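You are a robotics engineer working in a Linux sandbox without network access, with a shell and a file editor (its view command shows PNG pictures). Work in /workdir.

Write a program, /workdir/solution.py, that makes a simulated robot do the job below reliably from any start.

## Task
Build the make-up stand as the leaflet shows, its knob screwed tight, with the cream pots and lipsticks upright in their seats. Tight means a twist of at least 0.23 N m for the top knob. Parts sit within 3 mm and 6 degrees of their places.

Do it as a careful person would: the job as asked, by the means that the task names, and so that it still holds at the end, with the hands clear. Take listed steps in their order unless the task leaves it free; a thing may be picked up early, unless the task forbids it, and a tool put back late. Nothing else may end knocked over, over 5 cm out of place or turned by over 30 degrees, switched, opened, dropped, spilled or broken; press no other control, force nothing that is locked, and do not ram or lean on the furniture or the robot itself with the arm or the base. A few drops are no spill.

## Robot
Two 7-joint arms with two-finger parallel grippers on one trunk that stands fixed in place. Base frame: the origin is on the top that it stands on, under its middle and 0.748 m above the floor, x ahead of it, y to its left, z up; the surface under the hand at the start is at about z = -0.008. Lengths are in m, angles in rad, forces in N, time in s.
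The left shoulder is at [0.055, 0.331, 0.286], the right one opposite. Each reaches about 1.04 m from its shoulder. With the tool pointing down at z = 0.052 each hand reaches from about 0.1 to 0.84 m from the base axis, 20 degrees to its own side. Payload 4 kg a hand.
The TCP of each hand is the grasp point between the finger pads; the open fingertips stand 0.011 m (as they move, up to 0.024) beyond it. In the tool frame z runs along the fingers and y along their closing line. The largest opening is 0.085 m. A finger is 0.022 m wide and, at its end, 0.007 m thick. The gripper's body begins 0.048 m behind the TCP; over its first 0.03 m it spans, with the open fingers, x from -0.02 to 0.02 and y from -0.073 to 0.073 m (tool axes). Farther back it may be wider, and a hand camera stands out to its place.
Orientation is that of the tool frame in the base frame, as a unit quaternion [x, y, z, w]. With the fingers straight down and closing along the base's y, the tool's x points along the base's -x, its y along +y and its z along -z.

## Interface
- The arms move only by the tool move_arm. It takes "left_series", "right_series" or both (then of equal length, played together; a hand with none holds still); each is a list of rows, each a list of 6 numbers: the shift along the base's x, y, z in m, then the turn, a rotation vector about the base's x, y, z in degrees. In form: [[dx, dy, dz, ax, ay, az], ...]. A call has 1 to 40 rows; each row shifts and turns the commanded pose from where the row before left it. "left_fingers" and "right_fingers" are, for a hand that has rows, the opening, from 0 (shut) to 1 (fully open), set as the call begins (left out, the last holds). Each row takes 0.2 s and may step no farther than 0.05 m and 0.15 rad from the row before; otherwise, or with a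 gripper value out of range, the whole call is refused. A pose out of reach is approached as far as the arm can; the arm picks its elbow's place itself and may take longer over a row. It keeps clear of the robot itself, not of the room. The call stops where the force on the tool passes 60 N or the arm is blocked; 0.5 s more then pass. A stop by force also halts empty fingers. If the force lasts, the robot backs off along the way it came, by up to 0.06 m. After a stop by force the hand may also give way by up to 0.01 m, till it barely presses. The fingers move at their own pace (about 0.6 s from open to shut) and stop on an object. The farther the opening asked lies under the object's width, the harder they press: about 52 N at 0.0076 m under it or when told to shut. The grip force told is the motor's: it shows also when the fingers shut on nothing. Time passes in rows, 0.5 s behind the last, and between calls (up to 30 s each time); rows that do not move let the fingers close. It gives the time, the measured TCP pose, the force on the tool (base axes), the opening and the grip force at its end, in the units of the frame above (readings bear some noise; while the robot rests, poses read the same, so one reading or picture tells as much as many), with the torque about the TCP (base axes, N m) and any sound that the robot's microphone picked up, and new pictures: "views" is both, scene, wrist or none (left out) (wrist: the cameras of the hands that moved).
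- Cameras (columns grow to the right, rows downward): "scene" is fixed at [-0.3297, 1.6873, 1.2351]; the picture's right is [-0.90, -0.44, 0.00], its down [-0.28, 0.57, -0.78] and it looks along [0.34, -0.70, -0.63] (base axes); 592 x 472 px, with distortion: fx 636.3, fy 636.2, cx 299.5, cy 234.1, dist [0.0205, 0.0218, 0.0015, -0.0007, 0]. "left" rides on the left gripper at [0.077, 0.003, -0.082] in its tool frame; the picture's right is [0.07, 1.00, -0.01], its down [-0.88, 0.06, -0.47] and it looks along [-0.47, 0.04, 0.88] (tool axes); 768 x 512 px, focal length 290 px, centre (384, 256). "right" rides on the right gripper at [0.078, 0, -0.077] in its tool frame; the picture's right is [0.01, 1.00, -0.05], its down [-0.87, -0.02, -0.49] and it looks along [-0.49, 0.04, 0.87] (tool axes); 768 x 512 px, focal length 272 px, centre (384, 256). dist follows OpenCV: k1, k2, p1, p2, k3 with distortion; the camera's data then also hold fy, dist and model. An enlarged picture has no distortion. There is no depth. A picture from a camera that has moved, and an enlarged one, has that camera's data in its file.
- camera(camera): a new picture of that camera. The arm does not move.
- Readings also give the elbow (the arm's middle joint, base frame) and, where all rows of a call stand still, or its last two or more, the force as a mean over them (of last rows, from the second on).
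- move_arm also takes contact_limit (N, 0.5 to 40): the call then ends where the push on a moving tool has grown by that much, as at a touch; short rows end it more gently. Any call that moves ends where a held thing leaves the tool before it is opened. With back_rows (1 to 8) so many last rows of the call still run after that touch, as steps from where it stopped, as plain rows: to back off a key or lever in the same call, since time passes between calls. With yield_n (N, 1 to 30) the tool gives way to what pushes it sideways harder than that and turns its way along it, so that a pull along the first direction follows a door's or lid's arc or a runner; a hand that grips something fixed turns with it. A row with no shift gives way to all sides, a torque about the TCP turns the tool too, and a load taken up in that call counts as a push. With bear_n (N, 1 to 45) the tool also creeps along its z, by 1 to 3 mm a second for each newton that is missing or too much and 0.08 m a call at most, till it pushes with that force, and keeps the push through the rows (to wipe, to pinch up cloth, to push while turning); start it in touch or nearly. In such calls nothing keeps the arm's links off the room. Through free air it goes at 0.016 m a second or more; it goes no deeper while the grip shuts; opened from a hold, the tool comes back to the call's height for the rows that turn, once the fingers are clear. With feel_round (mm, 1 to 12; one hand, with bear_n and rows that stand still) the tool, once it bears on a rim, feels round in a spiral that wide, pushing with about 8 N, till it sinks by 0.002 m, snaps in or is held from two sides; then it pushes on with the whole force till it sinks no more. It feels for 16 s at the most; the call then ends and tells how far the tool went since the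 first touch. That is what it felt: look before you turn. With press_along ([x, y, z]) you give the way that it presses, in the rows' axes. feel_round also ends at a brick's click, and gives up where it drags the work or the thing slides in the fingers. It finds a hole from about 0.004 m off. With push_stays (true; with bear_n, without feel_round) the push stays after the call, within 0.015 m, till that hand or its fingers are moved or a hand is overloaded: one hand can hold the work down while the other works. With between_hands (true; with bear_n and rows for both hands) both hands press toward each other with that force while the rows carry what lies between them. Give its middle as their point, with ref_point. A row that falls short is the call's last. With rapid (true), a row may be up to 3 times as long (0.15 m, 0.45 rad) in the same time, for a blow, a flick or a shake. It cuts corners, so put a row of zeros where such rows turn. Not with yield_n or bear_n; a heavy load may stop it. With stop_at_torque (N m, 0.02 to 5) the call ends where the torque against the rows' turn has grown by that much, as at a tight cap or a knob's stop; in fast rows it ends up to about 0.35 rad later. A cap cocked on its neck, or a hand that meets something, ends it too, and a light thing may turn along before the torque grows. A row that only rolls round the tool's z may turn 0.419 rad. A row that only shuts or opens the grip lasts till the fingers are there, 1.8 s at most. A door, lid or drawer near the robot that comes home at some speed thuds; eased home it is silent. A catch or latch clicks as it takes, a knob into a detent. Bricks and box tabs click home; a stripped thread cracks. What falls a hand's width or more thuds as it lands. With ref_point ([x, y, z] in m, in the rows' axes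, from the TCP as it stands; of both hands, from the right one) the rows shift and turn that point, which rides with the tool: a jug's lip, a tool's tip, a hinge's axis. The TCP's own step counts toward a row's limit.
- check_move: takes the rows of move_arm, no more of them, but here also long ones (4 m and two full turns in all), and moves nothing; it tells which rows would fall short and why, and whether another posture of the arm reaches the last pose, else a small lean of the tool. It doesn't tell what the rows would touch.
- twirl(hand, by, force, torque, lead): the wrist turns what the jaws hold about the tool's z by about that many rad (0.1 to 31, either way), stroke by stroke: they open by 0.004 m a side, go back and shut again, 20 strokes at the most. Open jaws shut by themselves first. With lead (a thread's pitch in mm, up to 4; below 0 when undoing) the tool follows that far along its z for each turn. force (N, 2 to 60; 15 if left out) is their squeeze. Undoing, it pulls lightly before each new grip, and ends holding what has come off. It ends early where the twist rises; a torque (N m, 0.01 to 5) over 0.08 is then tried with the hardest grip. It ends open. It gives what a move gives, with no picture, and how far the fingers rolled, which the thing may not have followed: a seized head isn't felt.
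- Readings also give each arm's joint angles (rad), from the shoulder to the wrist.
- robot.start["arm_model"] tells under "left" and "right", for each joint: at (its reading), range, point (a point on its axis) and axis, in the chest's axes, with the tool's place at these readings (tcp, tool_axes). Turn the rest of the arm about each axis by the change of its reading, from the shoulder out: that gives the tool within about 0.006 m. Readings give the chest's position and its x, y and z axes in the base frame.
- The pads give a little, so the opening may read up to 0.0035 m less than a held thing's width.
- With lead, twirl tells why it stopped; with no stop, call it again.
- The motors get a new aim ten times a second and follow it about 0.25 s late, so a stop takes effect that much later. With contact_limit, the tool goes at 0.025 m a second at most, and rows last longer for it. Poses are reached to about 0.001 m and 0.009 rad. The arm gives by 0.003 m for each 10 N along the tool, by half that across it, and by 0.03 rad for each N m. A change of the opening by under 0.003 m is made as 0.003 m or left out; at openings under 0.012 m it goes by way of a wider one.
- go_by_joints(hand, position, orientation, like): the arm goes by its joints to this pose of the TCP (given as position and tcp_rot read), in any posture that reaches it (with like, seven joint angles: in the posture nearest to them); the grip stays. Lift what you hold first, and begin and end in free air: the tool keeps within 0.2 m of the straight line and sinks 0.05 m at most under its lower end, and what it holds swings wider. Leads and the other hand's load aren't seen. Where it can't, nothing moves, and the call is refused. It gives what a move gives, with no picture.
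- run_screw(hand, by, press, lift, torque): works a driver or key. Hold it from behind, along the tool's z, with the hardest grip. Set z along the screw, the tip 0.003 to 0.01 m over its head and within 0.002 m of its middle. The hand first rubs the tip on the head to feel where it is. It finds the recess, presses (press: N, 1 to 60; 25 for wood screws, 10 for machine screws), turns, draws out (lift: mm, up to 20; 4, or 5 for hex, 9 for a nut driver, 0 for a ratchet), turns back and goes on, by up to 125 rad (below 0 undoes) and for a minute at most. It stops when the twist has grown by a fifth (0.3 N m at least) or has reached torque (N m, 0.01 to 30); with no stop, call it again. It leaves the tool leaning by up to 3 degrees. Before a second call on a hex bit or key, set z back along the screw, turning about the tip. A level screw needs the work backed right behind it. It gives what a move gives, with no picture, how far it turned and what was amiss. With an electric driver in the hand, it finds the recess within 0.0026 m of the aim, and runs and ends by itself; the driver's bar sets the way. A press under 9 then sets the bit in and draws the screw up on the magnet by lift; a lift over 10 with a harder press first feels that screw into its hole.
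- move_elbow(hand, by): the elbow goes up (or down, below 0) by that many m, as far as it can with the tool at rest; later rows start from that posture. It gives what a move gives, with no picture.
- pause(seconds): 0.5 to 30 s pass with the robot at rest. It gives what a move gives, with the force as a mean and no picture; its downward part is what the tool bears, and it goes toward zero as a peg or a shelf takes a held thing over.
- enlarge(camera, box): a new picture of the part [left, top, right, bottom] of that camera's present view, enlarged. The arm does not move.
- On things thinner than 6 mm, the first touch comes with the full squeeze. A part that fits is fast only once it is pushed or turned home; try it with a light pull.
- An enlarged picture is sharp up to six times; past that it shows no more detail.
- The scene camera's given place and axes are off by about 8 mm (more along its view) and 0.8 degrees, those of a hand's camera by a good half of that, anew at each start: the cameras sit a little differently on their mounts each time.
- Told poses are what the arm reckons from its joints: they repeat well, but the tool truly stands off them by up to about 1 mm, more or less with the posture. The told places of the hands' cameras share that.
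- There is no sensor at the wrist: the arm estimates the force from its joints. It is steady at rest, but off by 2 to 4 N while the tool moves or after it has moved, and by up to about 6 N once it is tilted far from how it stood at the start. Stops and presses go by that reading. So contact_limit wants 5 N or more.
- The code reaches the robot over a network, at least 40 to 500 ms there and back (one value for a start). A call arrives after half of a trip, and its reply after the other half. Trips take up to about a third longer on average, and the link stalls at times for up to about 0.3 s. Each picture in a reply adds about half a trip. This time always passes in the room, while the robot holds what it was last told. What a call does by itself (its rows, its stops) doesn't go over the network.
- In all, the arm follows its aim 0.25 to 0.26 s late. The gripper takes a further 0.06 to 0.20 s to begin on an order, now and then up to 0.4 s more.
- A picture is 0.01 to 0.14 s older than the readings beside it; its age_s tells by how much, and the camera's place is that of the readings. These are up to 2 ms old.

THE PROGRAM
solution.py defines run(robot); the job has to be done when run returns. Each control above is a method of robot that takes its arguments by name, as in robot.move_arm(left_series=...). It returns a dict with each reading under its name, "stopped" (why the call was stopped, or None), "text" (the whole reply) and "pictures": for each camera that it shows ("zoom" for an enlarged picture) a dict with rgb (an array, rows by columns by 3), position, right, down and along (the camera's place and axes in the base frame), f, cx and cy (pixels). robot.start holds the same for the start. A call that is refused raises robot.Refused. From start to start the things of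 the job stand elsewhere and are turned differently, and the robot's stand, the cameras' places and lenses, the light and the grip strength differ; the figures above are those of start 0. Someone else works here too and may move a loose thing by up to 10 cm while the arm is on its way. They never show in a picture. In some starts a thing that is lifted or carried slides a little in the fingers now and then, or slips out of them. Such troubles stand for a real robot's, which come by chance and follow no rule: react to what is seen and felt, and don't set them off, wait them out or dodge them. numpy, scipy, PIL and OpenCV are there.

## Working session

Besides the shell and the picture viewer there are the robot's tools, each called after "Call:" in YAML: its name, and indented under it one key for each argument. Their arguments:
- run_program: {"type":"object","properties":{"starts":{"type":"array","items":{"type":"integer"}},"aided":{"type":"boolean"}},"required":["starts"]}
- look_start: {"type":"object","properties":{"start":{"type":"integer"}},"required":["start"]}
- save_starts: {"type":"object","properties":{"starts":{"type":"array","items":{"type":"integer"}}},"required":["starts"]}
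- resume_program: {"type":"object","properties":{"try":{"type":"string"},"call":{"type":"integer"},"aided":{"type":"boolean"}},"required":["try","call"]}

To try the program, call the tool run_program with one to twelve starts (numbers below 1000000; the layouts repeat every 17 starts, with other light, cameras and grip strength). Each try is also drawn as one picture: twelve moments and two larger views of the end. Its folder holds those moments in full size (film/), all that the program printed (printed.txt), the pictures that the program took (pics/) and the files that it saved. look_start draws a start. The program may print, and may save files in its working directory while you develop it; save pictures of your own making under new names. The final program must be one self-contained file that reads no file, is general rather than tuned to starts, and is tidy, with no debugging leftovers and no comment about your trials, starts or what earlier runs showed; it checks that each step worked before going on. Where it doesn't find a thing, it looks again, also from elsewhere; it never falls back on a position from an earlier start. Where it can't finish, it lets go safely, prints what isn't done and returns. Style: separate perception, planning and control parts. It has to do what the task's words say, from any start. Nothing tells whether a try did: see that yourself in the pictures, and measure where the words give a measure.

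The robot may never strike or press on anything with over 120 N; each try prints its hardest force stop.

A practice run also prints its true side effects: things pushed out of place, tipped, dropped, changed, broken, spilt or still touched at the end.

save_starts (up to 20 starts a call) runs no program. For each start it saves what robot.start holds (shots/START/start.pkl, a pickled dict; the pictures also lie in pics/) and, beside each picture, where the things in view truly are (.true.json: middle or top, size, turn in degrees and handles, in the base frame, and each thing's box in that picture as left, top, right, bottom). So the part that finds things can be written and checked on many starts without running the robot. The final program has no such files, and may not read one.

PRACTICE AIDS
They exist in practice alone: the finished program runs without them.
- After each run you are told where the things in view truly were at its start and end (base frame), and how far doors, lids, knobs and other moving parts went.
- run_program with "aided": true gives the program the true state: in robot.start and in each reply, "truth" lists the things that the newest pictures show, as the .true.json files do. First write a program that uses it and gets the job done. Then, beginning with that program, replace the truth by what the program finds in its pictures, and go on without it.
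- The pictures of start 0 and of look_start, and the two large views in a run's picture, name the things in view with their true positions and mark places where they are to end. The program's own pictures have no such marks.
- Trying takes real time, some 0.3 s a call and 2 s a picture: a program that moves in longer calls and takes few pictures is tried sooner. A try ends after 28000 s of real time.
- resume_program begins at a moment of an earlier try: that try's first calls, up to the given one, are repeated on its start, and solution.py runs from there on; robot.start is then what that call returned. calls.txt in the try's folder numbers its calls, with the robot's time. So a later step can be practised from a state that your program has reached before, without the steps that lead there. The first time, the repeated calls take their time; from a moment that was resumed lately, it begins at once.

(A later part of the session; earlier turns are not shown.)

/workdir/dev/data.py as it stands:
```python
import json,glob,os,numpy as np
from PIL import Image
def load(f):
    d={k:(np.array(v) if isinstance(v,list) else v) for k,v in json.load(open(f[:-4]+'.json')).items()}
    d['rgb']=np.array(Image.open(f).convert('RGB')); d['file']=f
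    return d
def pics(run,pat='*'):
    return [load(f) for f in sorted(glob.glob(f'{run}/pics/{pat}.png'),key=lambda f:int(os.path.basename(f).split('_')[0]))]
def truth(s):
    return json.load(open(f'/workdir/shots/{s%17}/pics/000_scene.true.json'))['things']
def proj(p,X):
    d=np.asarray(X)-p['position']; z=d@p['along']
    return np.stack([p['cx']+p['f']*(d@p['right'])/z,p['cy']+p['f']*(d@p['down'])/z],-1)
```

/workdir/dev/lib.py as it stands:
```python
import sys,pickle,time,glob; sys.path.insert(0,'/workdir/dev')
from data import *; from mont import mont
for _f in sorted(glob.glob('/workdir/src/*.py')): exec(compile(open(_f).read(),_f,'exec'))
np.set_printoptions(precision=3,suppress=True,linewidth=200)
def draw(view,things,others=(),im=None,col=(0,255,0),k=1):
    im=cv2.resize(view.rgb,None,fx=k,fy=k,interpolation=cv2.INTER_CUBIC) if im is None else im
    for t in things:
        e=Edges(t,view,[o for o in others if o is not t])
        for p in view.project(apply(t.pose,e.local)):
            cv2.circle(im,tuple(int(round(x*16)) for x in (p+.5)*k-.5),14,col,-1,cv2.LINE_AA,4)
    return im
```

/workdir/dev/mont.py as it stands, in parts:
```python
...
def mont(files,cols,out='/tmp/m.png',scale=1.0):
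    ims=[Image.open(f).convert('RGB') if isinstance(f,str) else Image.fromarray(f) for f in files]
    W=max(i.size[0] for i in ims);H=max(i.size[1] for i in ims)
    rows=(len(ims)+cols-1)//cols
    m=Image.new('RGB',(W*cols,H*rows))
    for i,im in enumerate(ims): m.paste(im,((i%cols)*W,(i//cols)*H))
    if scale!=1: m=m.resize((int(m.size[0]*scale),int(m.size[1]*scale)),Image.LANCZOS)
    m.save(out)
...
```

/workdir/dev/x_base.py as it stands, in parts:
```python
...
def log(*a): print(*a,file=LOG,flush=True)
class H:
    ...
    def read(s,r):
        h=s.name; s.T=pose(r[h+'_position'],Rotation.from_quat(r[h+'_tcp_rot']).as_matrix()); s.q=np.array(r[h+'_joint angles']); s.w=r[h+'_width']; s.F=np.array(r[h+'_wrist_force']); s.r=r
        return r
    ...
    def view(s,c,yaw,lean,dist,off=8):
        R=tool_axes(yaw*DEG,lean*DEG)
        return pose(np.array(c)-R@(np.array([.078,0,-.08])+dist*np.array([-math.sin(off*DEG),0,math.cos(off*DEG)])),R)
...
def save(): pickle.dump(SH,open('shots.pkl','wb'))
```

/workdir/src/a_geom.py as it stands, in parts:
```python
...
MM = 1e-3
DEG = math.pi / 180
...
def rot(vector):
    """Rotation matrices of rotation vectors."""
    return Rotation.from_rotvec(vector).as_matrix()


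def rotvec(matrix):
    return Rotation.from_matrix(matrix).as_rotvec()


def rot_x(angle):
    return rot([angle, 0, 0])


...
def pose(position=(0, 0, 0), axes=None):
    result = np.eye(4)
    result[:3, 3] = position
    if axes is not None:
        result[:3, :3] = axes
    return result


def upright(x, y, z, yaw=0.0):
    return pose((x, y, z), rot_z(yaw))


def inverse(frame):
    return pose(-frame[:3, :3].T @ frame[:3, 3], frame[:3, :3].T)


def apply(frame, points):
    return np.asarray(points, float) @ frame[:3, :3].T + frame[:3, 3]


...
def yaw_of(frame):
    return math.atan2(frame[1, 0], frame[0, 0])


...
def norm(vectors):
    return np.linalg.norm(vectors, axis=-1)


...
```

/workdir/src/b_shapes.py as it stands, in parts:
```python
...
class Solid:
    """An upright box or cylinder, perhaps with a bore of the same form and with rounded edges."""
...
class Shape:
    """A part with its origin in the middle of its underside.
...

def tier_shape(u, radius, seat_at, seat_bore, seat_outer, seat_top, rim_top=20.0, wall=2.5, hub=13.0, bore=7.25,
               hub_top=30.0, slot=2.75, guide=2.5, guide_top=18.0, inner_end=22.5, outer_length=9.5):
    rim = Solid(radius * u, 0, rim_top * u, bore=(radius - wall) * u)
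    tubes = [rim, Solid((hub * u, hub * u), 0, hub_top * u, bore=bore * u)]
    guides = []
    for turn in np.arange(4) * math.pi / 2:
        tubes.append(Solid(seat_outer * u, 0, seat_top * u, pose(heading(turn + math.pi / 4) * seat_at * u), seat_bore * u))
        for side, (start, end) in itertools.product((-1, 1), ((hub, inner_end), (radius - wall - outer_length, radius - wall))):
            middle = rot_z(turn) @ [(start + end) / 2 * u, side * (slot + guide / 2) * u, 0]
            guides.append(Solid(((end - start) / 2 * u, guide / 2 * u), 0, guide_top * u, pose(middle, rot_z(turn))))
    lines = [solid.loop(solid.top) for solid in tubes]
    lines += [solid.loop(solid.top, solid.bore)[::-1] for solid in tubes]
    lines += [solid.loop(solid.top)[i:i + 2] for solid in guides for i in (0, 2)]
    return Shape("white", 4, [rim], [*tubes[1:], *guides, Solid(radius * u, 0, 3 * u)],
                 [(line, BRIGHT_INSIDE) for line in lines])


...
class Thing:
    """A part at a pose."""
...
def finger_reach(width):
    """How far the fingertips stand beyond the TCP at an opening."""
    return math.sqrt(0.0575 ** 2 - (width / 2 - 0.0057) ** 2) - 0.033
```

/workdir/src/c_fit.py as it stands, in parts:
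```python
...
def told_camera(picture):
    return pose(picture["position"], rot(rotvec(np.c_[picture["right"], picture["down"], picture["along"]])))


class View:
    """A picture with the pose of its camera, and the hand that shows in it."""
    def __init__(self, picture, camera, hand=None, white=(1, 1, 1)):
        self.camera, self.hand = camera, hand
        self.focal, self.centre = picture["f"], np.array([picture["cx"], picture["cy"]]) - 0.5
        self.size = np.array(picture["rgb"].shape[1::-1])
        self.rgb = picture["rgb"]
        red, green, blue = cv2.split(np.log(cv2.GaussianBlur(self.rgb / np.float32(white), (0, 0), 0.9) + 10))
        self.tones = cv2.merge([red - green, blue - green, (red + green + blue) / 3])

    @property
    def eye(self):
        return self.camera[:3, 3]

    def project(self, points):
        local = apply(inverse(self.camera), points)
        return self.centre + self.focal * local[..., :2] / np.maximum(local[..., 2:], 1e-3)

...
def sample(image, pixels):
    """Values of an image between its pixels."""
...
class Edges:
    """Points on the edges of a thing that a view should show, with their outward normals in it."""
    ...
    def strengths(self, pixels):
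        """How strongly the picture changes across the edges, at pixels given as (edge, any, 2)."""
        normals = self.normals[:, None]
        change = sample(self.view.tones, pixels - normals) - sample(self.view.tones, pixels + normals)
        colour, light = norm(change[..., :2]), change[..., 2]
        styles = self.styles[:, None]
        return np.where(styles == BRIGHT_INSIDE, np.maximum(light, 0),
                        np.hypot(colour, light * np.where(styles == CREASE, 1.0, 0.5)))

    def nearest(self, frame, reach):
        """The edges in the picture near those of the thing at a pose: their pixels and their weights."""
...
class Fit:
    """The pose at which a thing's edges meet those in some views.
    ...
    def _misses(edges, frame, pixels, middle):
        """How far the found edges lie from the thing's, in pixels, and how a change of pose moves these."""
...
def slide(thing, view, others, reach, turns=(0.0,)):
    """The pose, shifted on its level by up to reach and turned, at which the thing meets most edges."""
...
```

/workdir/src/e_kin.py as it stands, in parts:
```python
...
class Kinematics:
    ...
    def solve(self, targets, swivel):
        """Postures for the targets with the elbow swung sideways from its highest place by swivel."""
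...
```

View /tmp/m0.png

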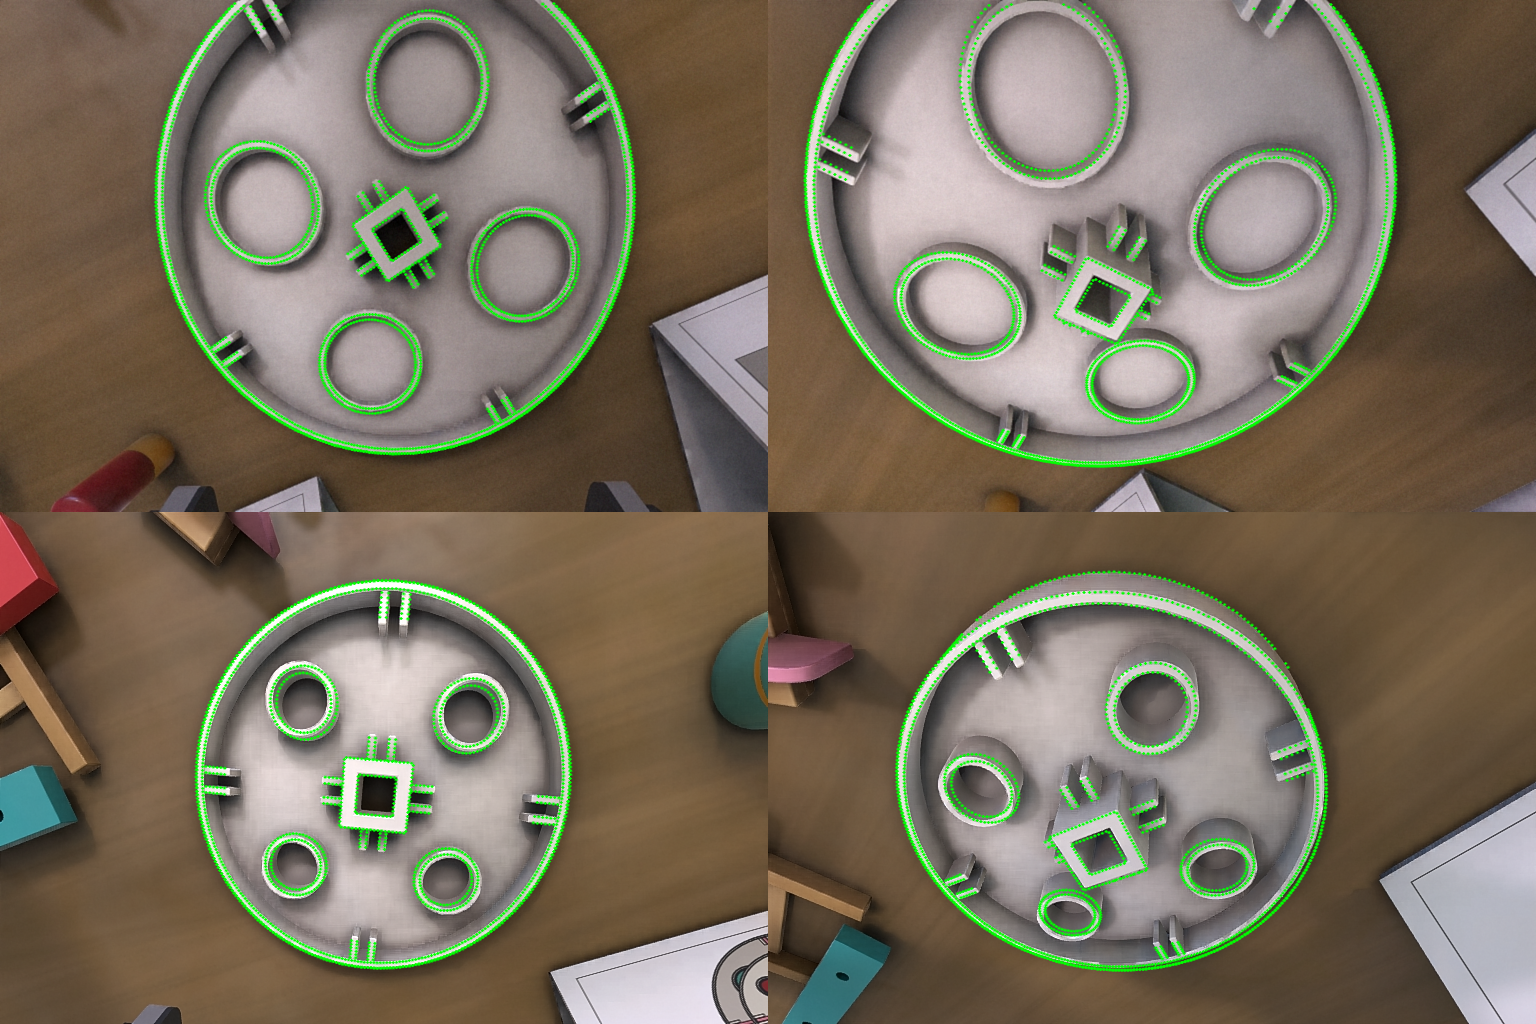

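```bash
cd /workdir; cat > dev/dims.py <<'EOF'
from lib import *
import inspect
def score(shape,obs):
    tot=0
    for v,P,others in obs:
        e=Edges(Thing('x',shape,P),v,others)
        if len(e.local)==0: continue
        px=v.project(apply(P,e.local)); f,w=e.nearest(P,1.2*MM)
        d=((f-px)*e.normals).sum(1)*e.pixel
        tot+=np.mean(w*(1/(1+(d/.25e-3)**2)))
    return tot/len(obs)
def optimise(build,u,dims,free,obs,doubt,rounds=(1.0,.5,.25,.12,.06,.06),groups=None):
    for name,p in inspect.signature(build).parameters.items():
        if p.default is not inspect._empty: dims.setdefault(name,p.default)
    for step in rounds:
        for k in free:
            ks=k if isinstance(k,tuple) else (k,)
            ds=np.array([-2,-1,0,1,2] if step>.4 else [-1,0,1])*step
            sc=[score(build(u,**{**dims,**{j:dims[j]+d for j in ks}}),obs) if all(dims[j]+d>=0 for j in ks) else 0 for d in ds]
            for j in ks: dims[j]+=ds[np.argmax(sc)]
        sh=build(u,**dims)
        for g in (groups or [[o] for o in obs]):
            P=Fit(Thing('x',sh,g[0][1]),[o[0] for o in g],doubt,g[0][2],reach=2*MM).pose
            for o in g: o[1]=P
    print('%.3f'%score(sh,obs),{k:round(float(v),2) for k,v in dims.items()},flush=True)
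    return dims
EOF
cat > dev/t_dims.py <<'EOF'
from dims import *
S=pickle.load(open('runs/007_start12/shots.pkl','rb'))
u=1.048e-3
tag=sys.argv[1]
D={'large':dict(radius=100,seat_at=59,seat_bore=22.5,seat_outer=25,seat_top=9,rim_top=18),'small':dict(radius=75,seat_at=47,seat_bore=11.3,seat_outer=14,seat_top=17,rim_top=18)}[tag]
P={'large':upright(.525,.292,0,-88*DEG),'small':upright(.454,-.286,-.004,-120*DEG)}[tag]
obs=[]
for s in S:
    if s['tag']==tag:
        v=View(s,told_camera(s)); t=Thing(tag,tier_shape(u,**D),P)
        obs.append([v,Fit(t,[v],[.01]*3+[.02]*3,start=slide(t,v,(),.012)).pose,()])
optimise(tier_shape,u,D,['seat_at',('seat_bore','seat_outer'),'seat_bore','seat_outer','seat_top','rim_top','wall','hub','bore','hub_top','slot','guide','guide_top',('seat_top','rim_top','hub_top','guide_top')],obs,[.01]*3+[.02]*3)
for o in obs: print(o[1][:3,3]*1e3,o[1][:3,2]*1e3,yaw_of(o[1])/DEG)
EOF
export OMP_NUM_THREADS=1; time (python3 dev/t_dims.py large > /tmp/a & python3 dev/t_dims.py small > /tmp/b; wait); cat /tmp/a /tmp/b
```

```text
0.771 {'radius': 100.0, 'seat_at': 57.62, 'seat_bore': 21.75, 'seat_outer': 24.75, 'seat_top': 8.51, 'rim_top': 18.0, 'wall': 3.38, 'hub': 12.88, 'bore': 7.31, 'hub_top': 27.19, 'slot': 2.38, 'guide': 2.99, 'guide_top': 18.24, 'inner_end': 22.5, 'outer_length': 9.5}
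[521.426 290.673   2.533] [ -0.731   3.599 999.993] -87.94883811101016
[521.521 292.508   0.924] [ -2.164   8.724 999.96 ] -88.03129925192555
[524.122 295.879   2.451] [  3.775   1.111 999.992] -87.93646033911408
[529.358 291.178   2.317] [ -0.416  -5.761 999.983] -87.92168686450623
[527.009 288.303   1.237] [ -6.316  -6.672 999.958] -88.0334938923547
[524.752 287.909   1.546] [ -8.995  -1.878 999.958] -87.99818170151663
0.844 {'radius': 75.0, 'seat_at': 46.93, 'seat_bore': 10.61, 'seat_outer': 13.75, 'seat_top': 17.88, 'rim_top': 18.0, 'wall': 3.25, 'hub': 12.94, 'bore': 7.38, 'hub_top': 28.25, 'slot': 2.51, 'guide': 2.93, 'guide_top': 16.99, 'inner_end': 22.5, 'outer_length': 9.5}
[ 451.822 -290.086   -3.82 ] [ -1.302   0.539 999.999] -120.2361456733772
[ 451.782 -290.673   -3.059] [  0.513   1.242 999.999] -120.32475045052969
[ 449.767 -284.58    -3.7  ] [ -0.711  -0.847 999.999] -120.27568589004979
[ 457.294 -283.023   -3.545] [ -3.554  -0.143 999.994] -120.25763266832061
[ 459.466 -285.426   -2.819] [ -3.064  -1.064 999.995] -120.27284968620985
[ 458.376 -288.529   -3.331] [ -2.352   0.495 999.997] -120.29637488067769
real	0m37.778s
user	1m7.796s
sys	0m0.439s
```

```bash
cd /workdir; sed -i "s/^D=.*/D={'large':dict(radius=100,seat_at=58,seat_bore=21.8,seat_outer=24.8,seat_top=11),'small':dict(radius=75,seat_at=47,seat_bore=10.7,seat_outer=13.7,seat_top=20)}[tag]; D.update(rim_top=20,wall=3,guide=3,slot=2.5,guide_top=19.5,bore=7.4)/" dev/t_dims.py; cat >> dev/t_dims.py <<'EOF'
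Image.fromarray(draw(obs[1][0],[Thing('x',tier_shape(u,**D),obs[1][1])],k=2)[:,200:1300]).save(f'/tmp/{tag}.png')
EOF
export OMP_NUM_THREADS=1; (python3 dev/t_dims.py large > /tmp/a & python3 dev/t_dims.py small > /tmp/b; wait); cat /tmp/a /tmp/b
```

```text
0.799 {'radius': 100.0, 'seat_at': 57.81, 'seat_bore': 21.8, 'seat_outer': 24.86, 'seat_top': 9.88, 'rim_top': 20.0, 'wall': 3.31, 'guide': 3.0, 'slot': 2.38, 'guide_top': 19.57, 'bore': 7.4, 'hub': 12.94, 'hub_top': 28.51, 'inner_end': 22.5, 'outer_length': 9.5}
[521.419 290.665   0.374] [ -1.223   3.679 999.992] -87.94917292090575
[521.678 292.235  -1.119] [ -0.244   5.528 999.985] -88.02732446181676
[524.087 295.823   0.313] [  3.26   -0.095 999.995] -87.9376010181335
[529.318 291.237   0.185] [ -1.679  -4.503 999.988] -87.92443094577813
[527.157 288.561  -0.798] [ -4.554  -3.41  999.984] -88.042815556934
[524.916 287.999  -0.492] [ -6.005  -0.063 999.982] -88.00881747831194
0.846 {'radius': 75.0, 'seat_at': 46.94, 'seat_bore': 10.64, 'seat_outer': 13.76, 'seat_top': 19.88, 'rim_top': 20.0, 'wall': 3.25, 'guide': 3.0, 'slot': 2.38, 'guide_top': 19.38, 'bore': 7.4, 'hub': 12.94, 'hub_top': 30.32, 'inner_end': 22.5, 'outer_length': 9.5}
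[ 451.823 -290.084   -5.923] [ -1.527   0.922 999.998] -120.22988377596327
[ 451.796 -290.708   -5.221] [  0.201   1.826 999.998] -120.32036673242484
[ 449.769 -284.576   -5.81 ] [  -0.553   -0.465 1000.   ] -120.26862492935027
[ 457.302 -283.024   -5.65 ] [ -3.586  -0.362 999.994] -120.25760270623805
[ 459.486 -285.406   -4.965] [ -3.238  -1.575 999.994] -120.26708406076436
[ 458.382 -288.531   -5.454] [ -2.767   0.366 999.996] -120.30167939951964
```

View /tmp/small.png

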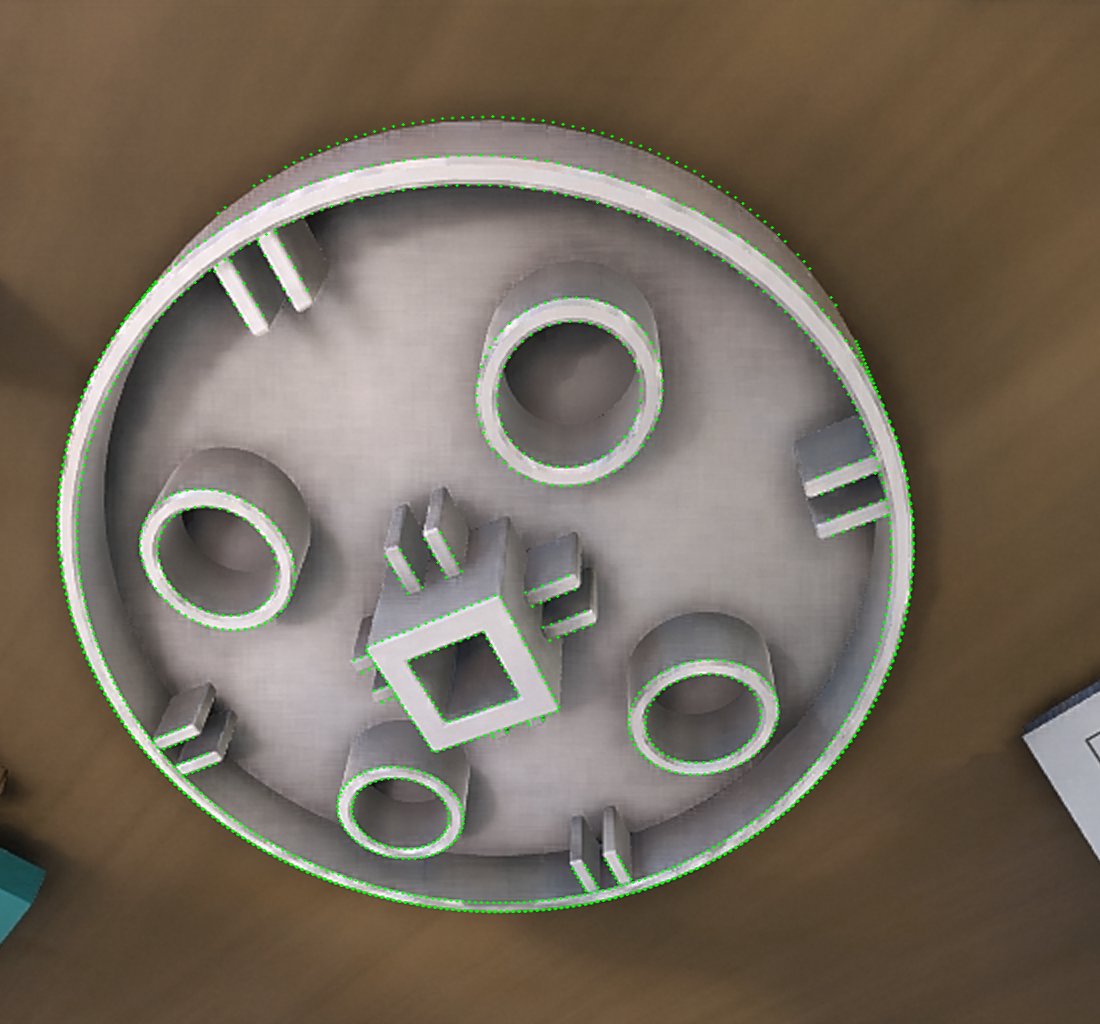

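```bash
cd /workdir; python3 - <<'EOF'
s=open('src/c_fit.py').read()
s=s.replace('''        red, green, blue = cv2.split(np.log(cv2.GaussianBlur(self.rgb / np.float32(white), (0, 0), 0.9) + 10))
        self.tones = cv2.merge([red - green, blue - green, (red + green + blue) / 3])
''','''        self.colours = cv2.GaussianBlur(self.rgb / np.float32(white), (0, 0), 0.8)
        self.levels = cv2.GaussianBlur(self.colours, (0, 0), 6) + 10
''')
s=s.replace('''        change = sample(self.view.tones, pixels - normals) - sample(self.view.tones, pixels + normals)
        colour, light = norm(change[..., :2]), change[..., 2]
''','''        view = self.view
        change = (sample(view.colours, pixels - normals) - sample(view.colours, pixels + normals)) / sample(view.levels, pixels)
        red, green, blue = np.moveaxis(change, -1, 0)
        colour, light = np.hypot(red - green, blue - green), (red + green + blue) / 3
''')
open('src/c_fit.py','w').write(s)
EOF
cat > dev/dims.py <<'EOF'
from lib import *
import inspect
from scipy.spatial import cKDTree
def optimise(build,u,dims,free,groups,doubt,windows=(2,1.5,1,.8,.6,.6,.6,.6)):
    """groups: [pose, [views], others]"""
    for name,p in inspect.signature(build).parameters.items():
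        if p.default is not inspect._empty: dims.setdefault(name,p.default)
    n=len(free)
    for win in windows:
        sh=build(u,**dims); N=np.zeros((n+6*len(groups),)*2); b=np.zeros(len(N)); N[:n,:n]=np.eye(n)/1.**2; q=[]
        alt=[build(u,**{**dims,k:dims[k]+.2}) for k in free]
        for gi,(P,views,others) in enumerate(groups):
            sl=slice(n+6*gi,n+6*gi+6); N[sl,sl]+=np.diag(1/np.square(doubt))
            for v in views:
                e=Edges(Thing('x',sh,P),v,others,1e-3)
                if not len(e.local): continue
                f,w=e.nearest(P,win*MM); m,J=Fit._misses(e,P,f,P[:3,3]); A=np.zeros((len(m),len(N))); A[:,sl]=J
                for i,a in enumerate(alt):
                    e2=Edges(Thing('x',a,P),v,(),.25e-3); key=lambda e:np.c_[e.local,e.styles,e.owners,e.normals*.003]
                    d,j=cKDTree(key(e2)).query(key(e))
                    A[:,i]=((v.project(apply(P,e2.local[j]))-v.project(apply(P,e.local)))*e.normals).sum(1)/.2*(d<.002)
                q.append(np.mean(w*(np.abs(m)*e.pixel<.3e-3)))
                w=w/(1+(m/max(.3*win*MM/e.pixel,.7))**2)**2/max(.5,.25*MM/e.pixel)**2
                N+=A.T@(A*w[:,None]); b+=A.T@(m*w)
        x=np.linalg.solve(N,b); sd=np.sqrt(np.diag(np.linalg.inv(N)))
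        for i,k in enumerate(free): dims[k]=max(dims[k]+x[i],0.01)
        for gi,g in enumerate(groups):
            s=x[n+6*gi:n+6*gi+6]; g[0]=pose(g[0][:3,3]+s[:3],rot(s[3:])@g[0][:3,:3])
    print('q',np.array(q),' '.join(f'{k}={dims[k]:.2f}({sd[i]:.2f})' for i,k in enumerate(free)),flush=True)
    return dims
EOF
cat > dev/t_dims.py <<'EOF'
from dims import *
S=pickle.load(open('runs/007_start12/shots.pkl','rb'))
for tag in sys.argv[1:]:
    u=1.048e-3
    D={'l':dict(radius=100,seat_at=58,seat_bore=21.8,seat_outer=24.8,seat_top=11),'s':dict(radius=75,seat_at=47,seat_bore=10.7,seat_outer=13.7,seat_top=20)}[tag[0]]; D.update(rim_top=20,wall=3,guide=3,slot=2.5,guide_top=19.5,bore=7.4)
    P={'large':upright(.525,.292,0,-88*DEG),'small':upright(.454,-.286,-.004,-120*DEG),'l1':upright(.457,.283,-.001,-98*DEG)}[tag]
    ps=[s for s in S if s['tag']==tag]
    if tag=='l1': ps=pics('runs/003_start1','*zoom'); ps=ps[:4]+ps[6:7]; u=1.068e-3
    G=[]
    for s in ps:
        v=View(s,told_camera(s)); t=Thing(tag,tier_shape(u,**D),P)
        G.append([Fit(t,[v],[.01]*3+[.02]*3,start=slide(t,v,(),.012)).pose,[v],()])
    optimise(tier_shape,u,D,['seat_at','seat_bore','seat_outer','seat_top','rim_top','wall','hub','bore','slot','guide','guide_top'],G,[.01]*3+[.02]*3)
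    for o in G: print(o[0][:3,3]*1e3,o[0][:3,2]*1e3,yaw_of(o[0])/DEG)
EOF
export OMP_NUM_THREADS=1; (python3 dev/t_dims.py large > /tmp/a & python3 dev/t_dims.py small l1 > /tmp/b; wait); cat /tmp/a /tmp/b
```

```text
q [0.891 0.92  0.867 0.864 0.922 0.938] seat_at=57.92(0.01) seat_bore=21.92(0.00) seat_outer=24.84(0.01) seat_top=11.43(0.03) rim_top=21.59(0.03) wall=3.14(0.01) hub=12.93(0.01) bore=7.47(0.01) slot=2.44(0.01) guide=2.90(0.01) guide_top=21.05(0.03)
[521.374 290.668  -1.653] [ -1.195   3.673 999.993] -87.95320667435618
[521.739 292.092  -3.018] [  0.382   4.257 999.991] -88.0276158565002
[524.029 295.782  -1.7  ] [  2.541  -0.642 999.997] -87.94787495159545
[529.257 291.282  -1.807] [ -2.83   -3.533 999.99 ] -87.94297917166531
[527.235 288.714  -2.72 ] [ -4.351  -2.39  999.988] -88.04597709494035
[525.025 288.059  -2.457] [ -5.137   0.391 999.987] -88.0086317572051
q [0.929 0.915 0.905 0.882 0.914 0.944] seat_at=47.01(0.01) seat_bore=10.75(0.01) seat_outer=13.70(0.01) seat_top=19.52(0.03) rim_top=19.62(0.03) wall=3.07(0.01) hub=12.90(0.01) bore=7.52(0.01) slot=2.47(0.01) guide=2.84(0.01) guide_top=19.03(0.03)
[ 451.79  -290.087   -5.889] [ -1.476   1.142 999.998] -120.23494241331672
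[ 451.855 -290.843   -5.096] [  0.214   1.784 999.998] -120.32292747047673
[ 449.712 -284.597   -5.759] [  -0.617   -0.165 1000.   ] -120.27034693404366
[ 457.272 -282.976   -5.594] [ -3.757   0.353 999.993] -120.25740123691405
[ 459.569 -285.259   -4.856] [ -3.556  -1.766 999.992] -120.26685201991012
[ 458.472 -288.475   -5.367] [ -2.989   0.535 999.995] -120.30321286053034
q [0.933 0.43  0.91  0.451 0.943] seat_at=57.90(0.02) seat_bore=21.96(0.01) seat_outer=24.72(0.01) seat_top=11.00(0.08) rim_top=20.82(0.11) wall=3.07(0.01) hub=12.84(0.02) bore=7.47(0.02) slot=2.49(0.01) guide=2.79(0.02) guide_top=20.97(0.09)
[451.908 278.163   1.653] [ -3.678   5.435 999.978] -98.17748297364642
[453.148 278.339   1.197] [ -6.768 -24.241 999.683] -98.24059926314347
[450.328 285.059   1.379] [  3.076   4.99  999.983] -98.20712258164316
[452.35  287.03    0.617] [-27.057   3.215 999.629] -98.21401373947481
[459.969 277.901   4.399] [-11.452 -15.446 999.815] -97.99551128403996
```

```bash
cd /workdir; sed -i 's/wall=2.5, hub=13.0, bore=7.25,/wall=3.1, hub=12.9, bore=7.5,/; s/slot=2.75, guide=2.5, guide_top=18.0/slot=2.47, guide=2.85, guide_top=18.0/' src/b_shapes.py; cat > dev/t_cal.py <<'EOF'
from lib import *
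from scipy.optimize import least_squares
S=pickle.load(open('runs/007_start12/shots.pkl','rb'))
CAL={}
for tag in ['large','small','l1']:
    u=1.048e-3
    D={'l':dict(radius=100,seat_at=57.95,seat_bore=21.95,seat_outer=24.8,seat_top=11.45,rim_top=21.6,guide_top=21.05),'s':dict(radius=75,seat_at=47,seat_bore=10.75,seat_outer=13.7,seat_top=19.5,rim_top=19.6,guide_top=19.05)}[tag[0]]
    P={'large':upright(.525,.292,0,-88*DEG),'small':upright(.454,-.286,0,-120*DEG),'l1':upright(.457,.283,-.001,-98*DEG)}[tag]
    ps=[s for s in S if s['tag']==tag]
    if tag=='l1': ps=pics('runs/003_start1','*zoom'); ps=ps[:4]+ps[6:8]; u=1.068e-3
    obs=[]
    for s in ps:
        v=View(s,told_camera(s)); t=Thing(tag,tier_shape(u,**D),P)
        f=Fit(t,[v],[.01]*3+[.02]*3,start=slide(t,v,(),.012)); print('%.2f'%f.quality,end=' ')
        obs.append((v.camera,inverse(v.camera)@f.pose))
    def res(x):
        X=pose(x[:3],rot(x[3:6])); W=upright(*x[6:10]); r=[]
        for C,O in obs:
            M=C@X@pose(O[:3,3]*x[10],O[:3,:3])
            r.append(np.r_[(M[:3,3]-W[:3,3])/.2e-3,rotvec(M[:3,:3]@W[:3,:3].T)/1e-3])
        return np.ravel(r)
    o=least_squares(res,np.r_[np.zeros(6),P[:3,3],yaw_of(P),1])
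    print(tag,o.x[:9]*1e3,o.x[10]*u*1e3,'\nsd',np.sqrt(np.diag(np.linalg.inv(o.jac.T@o.jac)))*1e3); print(res(o.x).reshape(-1,6)*[.2,.2,.2,1,1,1])
    CAL[tag]=pose(o.x[:3],rot(o.x[3:6]))
pickle.dump({'left':CAL['large'],'right':CAL['small']},open('dev/cal12.pkl','wb'))
EOF
python3 dev/t_cal.py
```

```text
0.98 0.95 0.97 0.97 0.96 0.98 large [  2.278  -0.555  11.272   2.881   2.754   1.29  525.342 291.962  -0.018] 0.9981240554590967 
sd [  0.34   14.078  37.41    0.409   1.148   1.493   0.15    0.088   2.661   1.839 165.504]
[[-0.047  0.039 -0.199  0.318 -0.321 -0.412]
 [-0.006  0.037 -0.164 -0.502 -0.506  0.076]
 [ 0.062  0.013  0.137  1.627 -1.625  0.283]
 [-0.133  0.019  0.024 -0.546 -1.727  0.318]
 [ 0.087 -0.024  0.171  1.227 -0.568 -0.217]
 [ 0.036 -0.083  0.031  0.651 -1.266 -0.048]]
0.97 0.96 0.95 0.94 0.96 0.97 small [   2.345   10.689  -39.491    1.226    0.364    2.138  454.064 -285.957   -2.592] 1.2237720171872306 
sd [  1.829  11.273  44.105   0.447   1.051   1.548   0.107   0.086   3.324   1.835 219.333]
[[-0.12  -0.178  0.011  0.125 -0.864  0.321]
 [ 0.066  0.179 -0.22  -0.024 -0.867 -0.407]
 [-0.007 -0.008  0.013  0.491 -2.075 -0.142]
 [-0.135 -0.07   0.162 -1.942 -3.39   0.062]
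 [ 0.064  0.071 -0.033  1.777 -1.471  0.537]
 [ 0.133  0.005  0.068  0.375 -1.388 -0.371]]
0.98 0.59 0.97 0.60 0.97 0.99 l1 [  5.722   5.278   3.272   5.411  -5.276   0.508 456.963 283.187  -0.885] 1.0662197668604347 
sd [0.155 0.127 0.439 0.397 0.407 1.04  0.116 0.15  0.385 1.06  2.338]
[[ -0.313  -0.275   1.225  -9.703   3.874  -2.688]
 [ -0.033  -0.01   -1.345  18.147  -2.602  -3.252]
 [ -0.148   0.167   0.975  -0.624  10.369  -3.087]
 [  0.419   0.164  -1.667   1.966 -21.986  -1.338]
 [  0.111  -0.09    0.587   6.484 -13.262   3.117]
 [ -0.037   0.044   0.225  -6.591  -9.479   7.248]]
```

```bash
cd /workdir; sed -i 's/Shape("white", 4, \[rim\], \[\*tubes\[1:\], /Shape("white", 4, [], [*tubes, /' src/b_shapes.py; sed -i 's/        return np.ravel(r)/        return np.r_[np.ravel(r),(x[10]-1)\/.001,np.zeros(5)]/' dev/t_cal.py; python3 dev/t_cal.py | grep -v '^sd' | tail -19 | cut -c1-150;  python3 dev/t_cal.py | head -1
```

```text
 [ 0.117 -0.033  0.149  1.179 -0.625 -0.184]
 [ 0.015 -0.064  0.014  0.673 -1.307 -0.051]
 [-0.     0.     0.     0.     0.     0.   ]]
0.96 0.95 0.94 0.94 0.96 0.96 small [   3.754    1.996   -5.723    0.992    0.34     1.991  454.012 -285.95    -0.109] 1.0480038729198098 
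[[-0.141 -0.212 -0.024 -0.011 -1.144  0.342]
 [ 0.024  0.178 -0.215  0.335 -0.619 -0.458]
 [ 0.014 -0.029  0.048  0.6   -1.888 -0.147]
 [-0.101 -0.085  0.214 -1.853 -3.085  0.085]
 [ 0.047  0.056  0.     1.651 -1.314  0.564]
 [ 0.157  0.093 -0.023  0.379 -1.489 -0.386]
 [ 0.001  0.     0.     0.     0.     0.   ]]
0.97 0.96 0.96 0.96 0.97 0.99 l1 [  3.769   4.725   3.647   2.724   4.553   0.389 457.137 283.056  -0.917] 1.0680471332196415 
[[-0.111  0.086  0.235 -0.586  1.247  0.082]
 [ 0.06  -0.161 -0.063 -0.643  1.969  0.238]
 [ 0.062  0.084  0.002  1.864  1.07  -0.318]
 [-0.041  0.062 -0.114  4.214 -0.606 -0.319]
 [-0.077  0.12   0.267 13.121 -5.296  0.054]
 [ 0.105 -0.19  -0.327 -4.18  -1.308  0.262]
 [ 0.009  0.     0.     0.     0.     0.   ]]
0.97 0.94 0.96 0.96 0.95 0.98 large [  2.318   3.467   0.461   2.692   3.024   1.068 525.379 291.956  -0.761] 1.0479979910945578 
```

```bash
cd /workdir; cat > dev/t_dims2.py <<'EOF'
from dims import *
S=pickle.load(open('runs/007_start12/shots.pkl','rb')); CAL=pickle.load(open('dev/cal12.pkl','rb'))
u=1.048e-3
V=lambda *tags:[View(s,told_camera(s)@CAL[s['hand']]) for s in S if s['tag'] in tags]
ims=[]
def do(build,D,free,P,views,doubt=[.01,.01,1e-5,1e-5,1e-5,.1],show=(0,)):
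    G=[]
    for p in P:
        t=Thing('x',build(u,**D),p); G.append([slide(t,views[0],(),.004 if build is not knob_shape else .015),views,[t.at(q) for q in P if q is not p]])
    optimise(build,u,D,free,G,doubt,windows=(4,3,3,2,2,1.5,1,.8,.6,.6,.6))
    for g in G: print(g[0][:3,3]*1e3,g[0][:3,2]*1e3,yaw_of(g[0])/DEG)
    T=[Thing('x',build(u,**D),g[0]) for g in G]
    for i in show: ims.append(draw(views[i],T,T))
do(foot_shape,{},['radius','top','fillet','post','shoulder','stud','tip','post_fillet','tip_fillet'],[upright(.24,-.009,-.0001,99*DEG)],V('foot','post'),show=(3,5))
do(sleeve_shape,{},['half','bore','top','fillet'],[upright(.371,-.075,-.0001,123*DEG)],V('sleeve'),show=(1,))
do(pot_shape,{},['body','lid','top','fillet','low','high'],[upright(.497,.021,-.0007)],V('pot'),show=(1,))
do(lipstick_shape,{},['radius','top','fillet','joint'],[upright(.129,-.185,-.0001)],V('lipstick'))
do(knob_shape,{},['head','neck','under','top','fillet'],[upright(.289,.137,-.0007)],V('knob'),show=(1,2))
do(divider_shape,dict(half=41.5,height=42),['half','height','thick','corner','inset'],[upright(x,y,.0045,18*DEG) for x,y in [(.282,.324),(.294,.288),(.306,.252),(.325,.22)]],V('long'),[.01,.01,.002,.02,.02,.1],show=(1,))
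do(divider_shape,dict(half=29,height=34),['half','height','thick','corner','inset'],[upright(x,y,.005,26*DEG) for x,y in [(.264,-.199),(.28,-.233),(.297,-.267),(.323,-.295)]],V('short'),[.01,.01,.002,.05,.05,.1],show=(1,))
mont(ims,3,'/tmp/m0.png',.8)
EOF
python3 dev/t_dims2.py
```

```text
q [0.939 0.918 0.927 0.96  0.931 0.969] radius=74.90(0.02) top=15.74(0.07) fillet=0.31(0.12) post=6.54(0.01) shoulder=151.76(0.13) stud=3.97(0.01) tip=166.70(0.23) post_fillet=2.91(0.17) tip_fillet=0.84(0.38)
[239.89   -8.981  -0.138] [  -0.016   -0.055 1000.   ] 99.8288723121916
q [0.948 0.994] half=10.86(0.01) bore=7.53(0.02) top=74.83(0.05) fillet=0.03(0.10)
[371.052 -75.04   -0.076] [  -0.003   -0.    1000.   ] 122.59023857292067
q [1.    0.958] body=21.18(0.03) lid=21.21(0.05) top=39.34(0.09) fillet=3.69(0.11) low=25.74(0.67) high=26.10(0.68)
[497.514  20.554  -0.687] [  -0.001    0.    1000.   ] -2.2368692120869147
q [0.996] radius=9.94(0.03) top=71.73(0.62) fillet=1.71(0.50) joint=24.36(0.38)
[ 129.38  -184.735   -0.1  ] [  -0.       0.001 1000.   ] -1.6520047262586284
q [0.67  0.75  0.917] head=15.64(0.04) neck=10.38(0.04) under=17.14(0.26) top=33.12(0.19) fillet=2.96(0.37)
[297.544 128.942  -0.691] [   0.001    0.    1000.   ] 0.963496383865654
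q [0.87  0.886 0.849 0.957 0.879 0.871 0.932 0.87  0.885 0.878 0.953 0.915] half=41.22(0.02) height=41.64(0.05) thick=1.92(0.01) corner=9.73(0.08) inset=0.10(0.04)
[281.914 323.736   5.029] [  -0.423   -0.225 1000.   ] 18.46075514926821
[293.917 287.954   4.991] [ -1.243   2.693 999.996] 18.445786736441377
[305.812 252.308   4.943] [ -2.444  -1.022 999.996] 18.48331429367972
[325.755 219.742   4.924] [ -3.465   4.025 999.986] 18.4888534879725
q [0.761 0.953 0.968 0.738 0.989 0.744 0.566 0.802] half=28.90(0.03) height=35.79(0.13) thick=1.86(0.01) corner=9.20(0.13) inset=0.01(0.05)
[ 264.032 -198.513    2.945] [ -2.416  -6.411 999.977] 25.578135584343286
[ 280.416 -232.422    2.985] [  2.69   -6.727 999.974] 25.821259117956853
[ 297.081 -266.663    3.276] [ -3.363  -6.423 999.974] 25.732428490632632
[ 322.325 -293.819    3.125] [ -8.955  17.915 999.799] 25.454201659485197
```

View /tmp/m0.png

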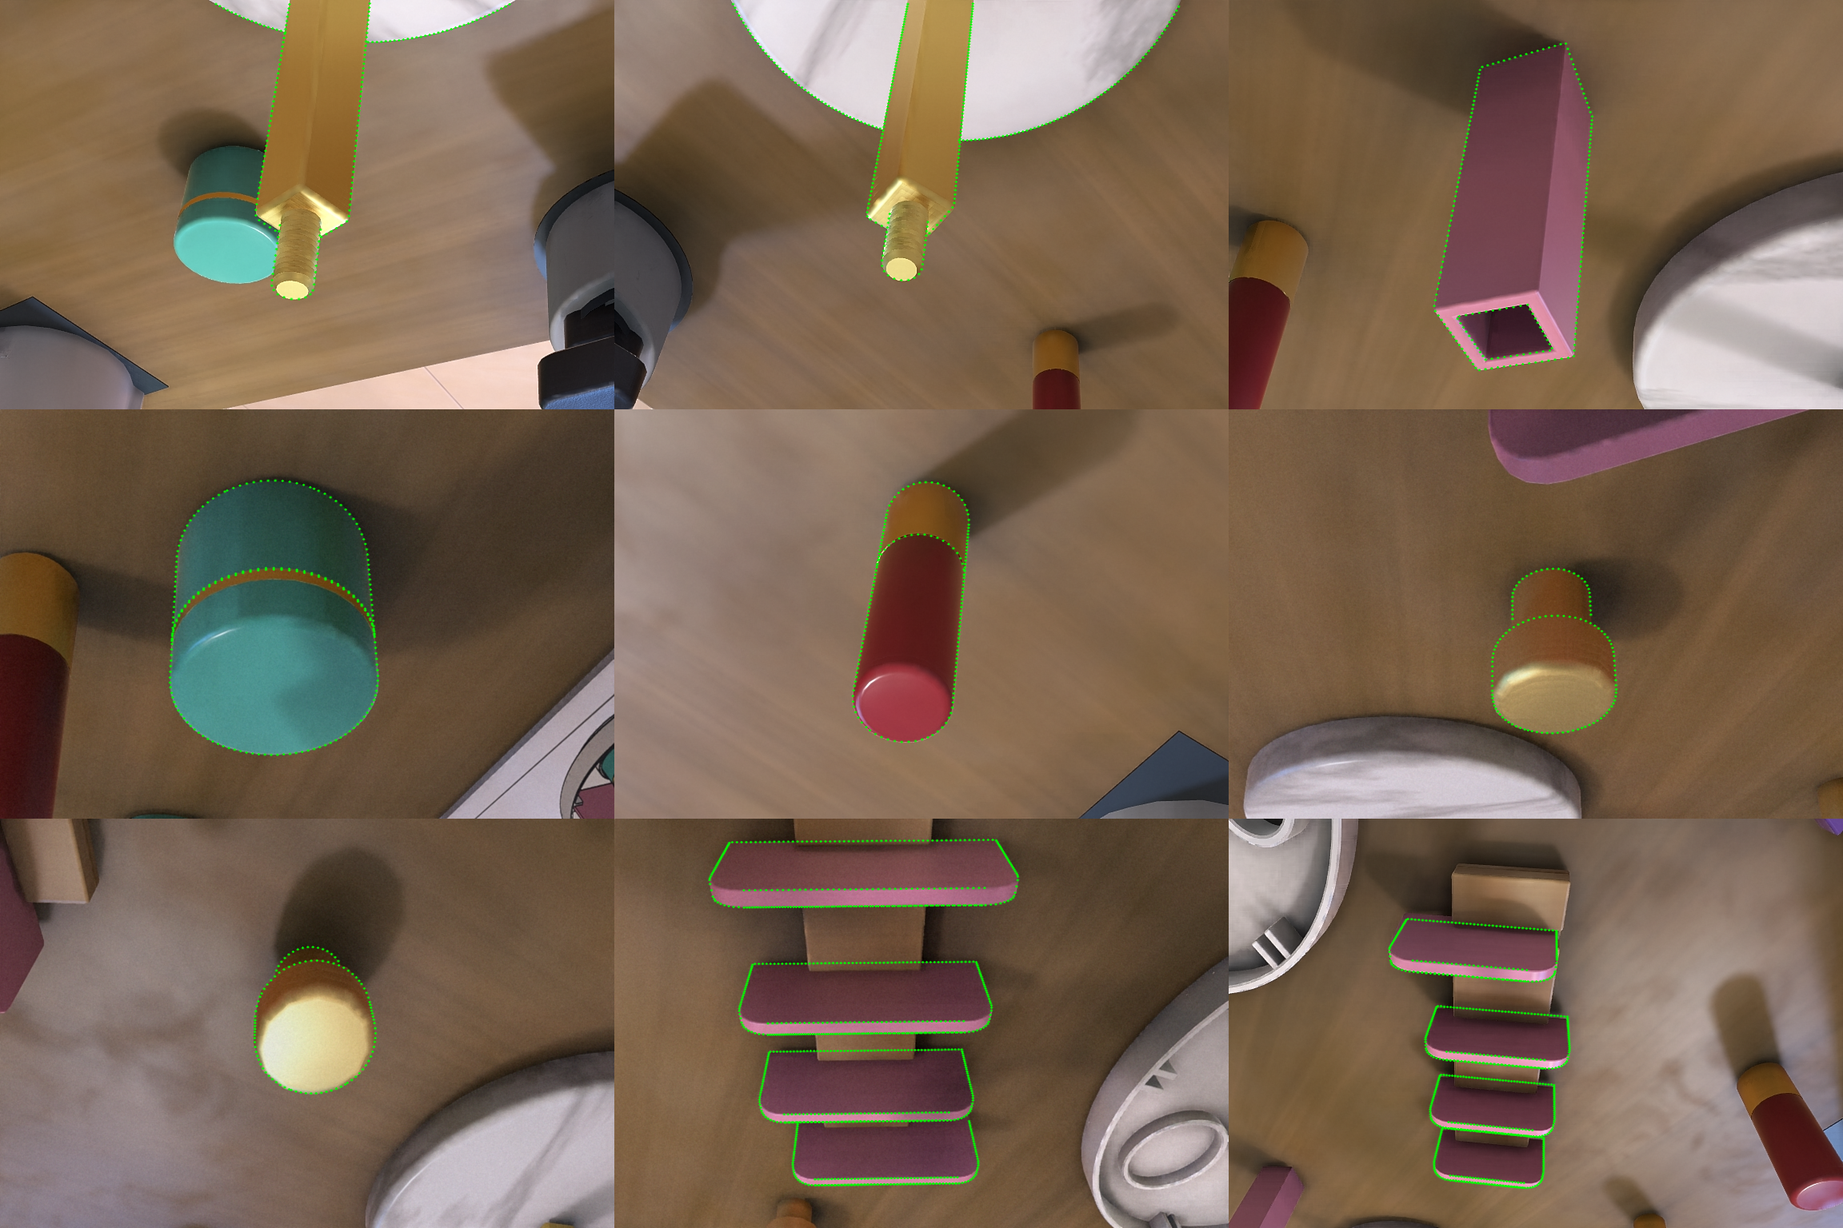

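```bash
cd /workdir; python3 - <<'EOF'
s=open('src/b_shapes.py').read()
s+='''def hand_shape(width, pad=0.0):
    """The gripper at an opening, in the tool's frame and thickened by pad."""
    def block(half_x, inner, outer, back, front, side, lean=0.0):
        frame = pose((0, side * (inner + outer) / 2, (back + front) / 2), rot_x(side * lean))
        half_z = (front - back) / 2 / math.cos(lean) + pad
        return Solid((half_x + pad, (outer - inner) / 2 + pad), -half_z, half_z, frame)

    half, tip = width / 2, finger_reach(width)
    solids = [Solid(0.038 + pad, -0.14, -0.075), block(0.02, -0.04, 0.04, -0.08, -0.062, 1)]
    for side in (-1, 1):
        solids += [block(0.011, half, half + 0.007, tip - 0.0375, tip, side),
                   block(0.008, half + 0.003, half + 0.013, tip - 0.04, tip - 0.017, side),
                   block(0.008, half + 0.003, half + 0.031, tip - 0.057, tip - 0.037, side)]
        lean = math.atan2(0.0057 - half, tip + 0.033)
        solids += [block(0.0195, half / 2 + 0.003, half / 2 + 0.017, -0.078, tip - 0.038, side, lean),
                   block(0.014, half / 2 + 0.017, half / 2 + 0.05, -0.085, tip - 0.05, side, lean + 0.45)]
    return Shape("black", 1, [], solids)


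'''
open('src/b_shapes.py','w').write(s)
EOF
cat > dev/t_hand.py <<'EOF'
from lib import *
S=pickle.load(open('runs/007_start12/shots.pkl','rb')); CAL=pickle.load(open('dev/cal12.pkl','rb'))
ims=[]
for s in S:
    if s['tag']=='fing_full':
        v=View(s,told_camera(s)@CAL['left']); im=(np.clip(v.rgb/255.,0,1)**.55*255).astype(np.uint8)
        for so in hand_shape(s['w']).solids[:7]:
            px=v.project(apply(s['T'],so.corners))
            if np.abs(px).max()<3000: cv2.polylines(im,[cv2.convexHull(np.int32(px))],True,(0,255,0),1)
        ims.append(im[200:]); print(s['w'],(inverse(s['T'])@v.camera)[:3,3])
mont([ims[i] for i in (0,2,3,4)],2,'/tmp/m0.png')
EOF
python3 dev/t_hand.py
```

```text
0.0853 [ 0.073 -0.002 -0.082]
0.0605 [ 0.073 -0.002 -0.082]
0.0403 [ 0.073 -0.002 -0.082]
0.0205 [ 0.073 -0.002 -0.082]
0.0 [ 0.073 -0.002 -0.082]
```

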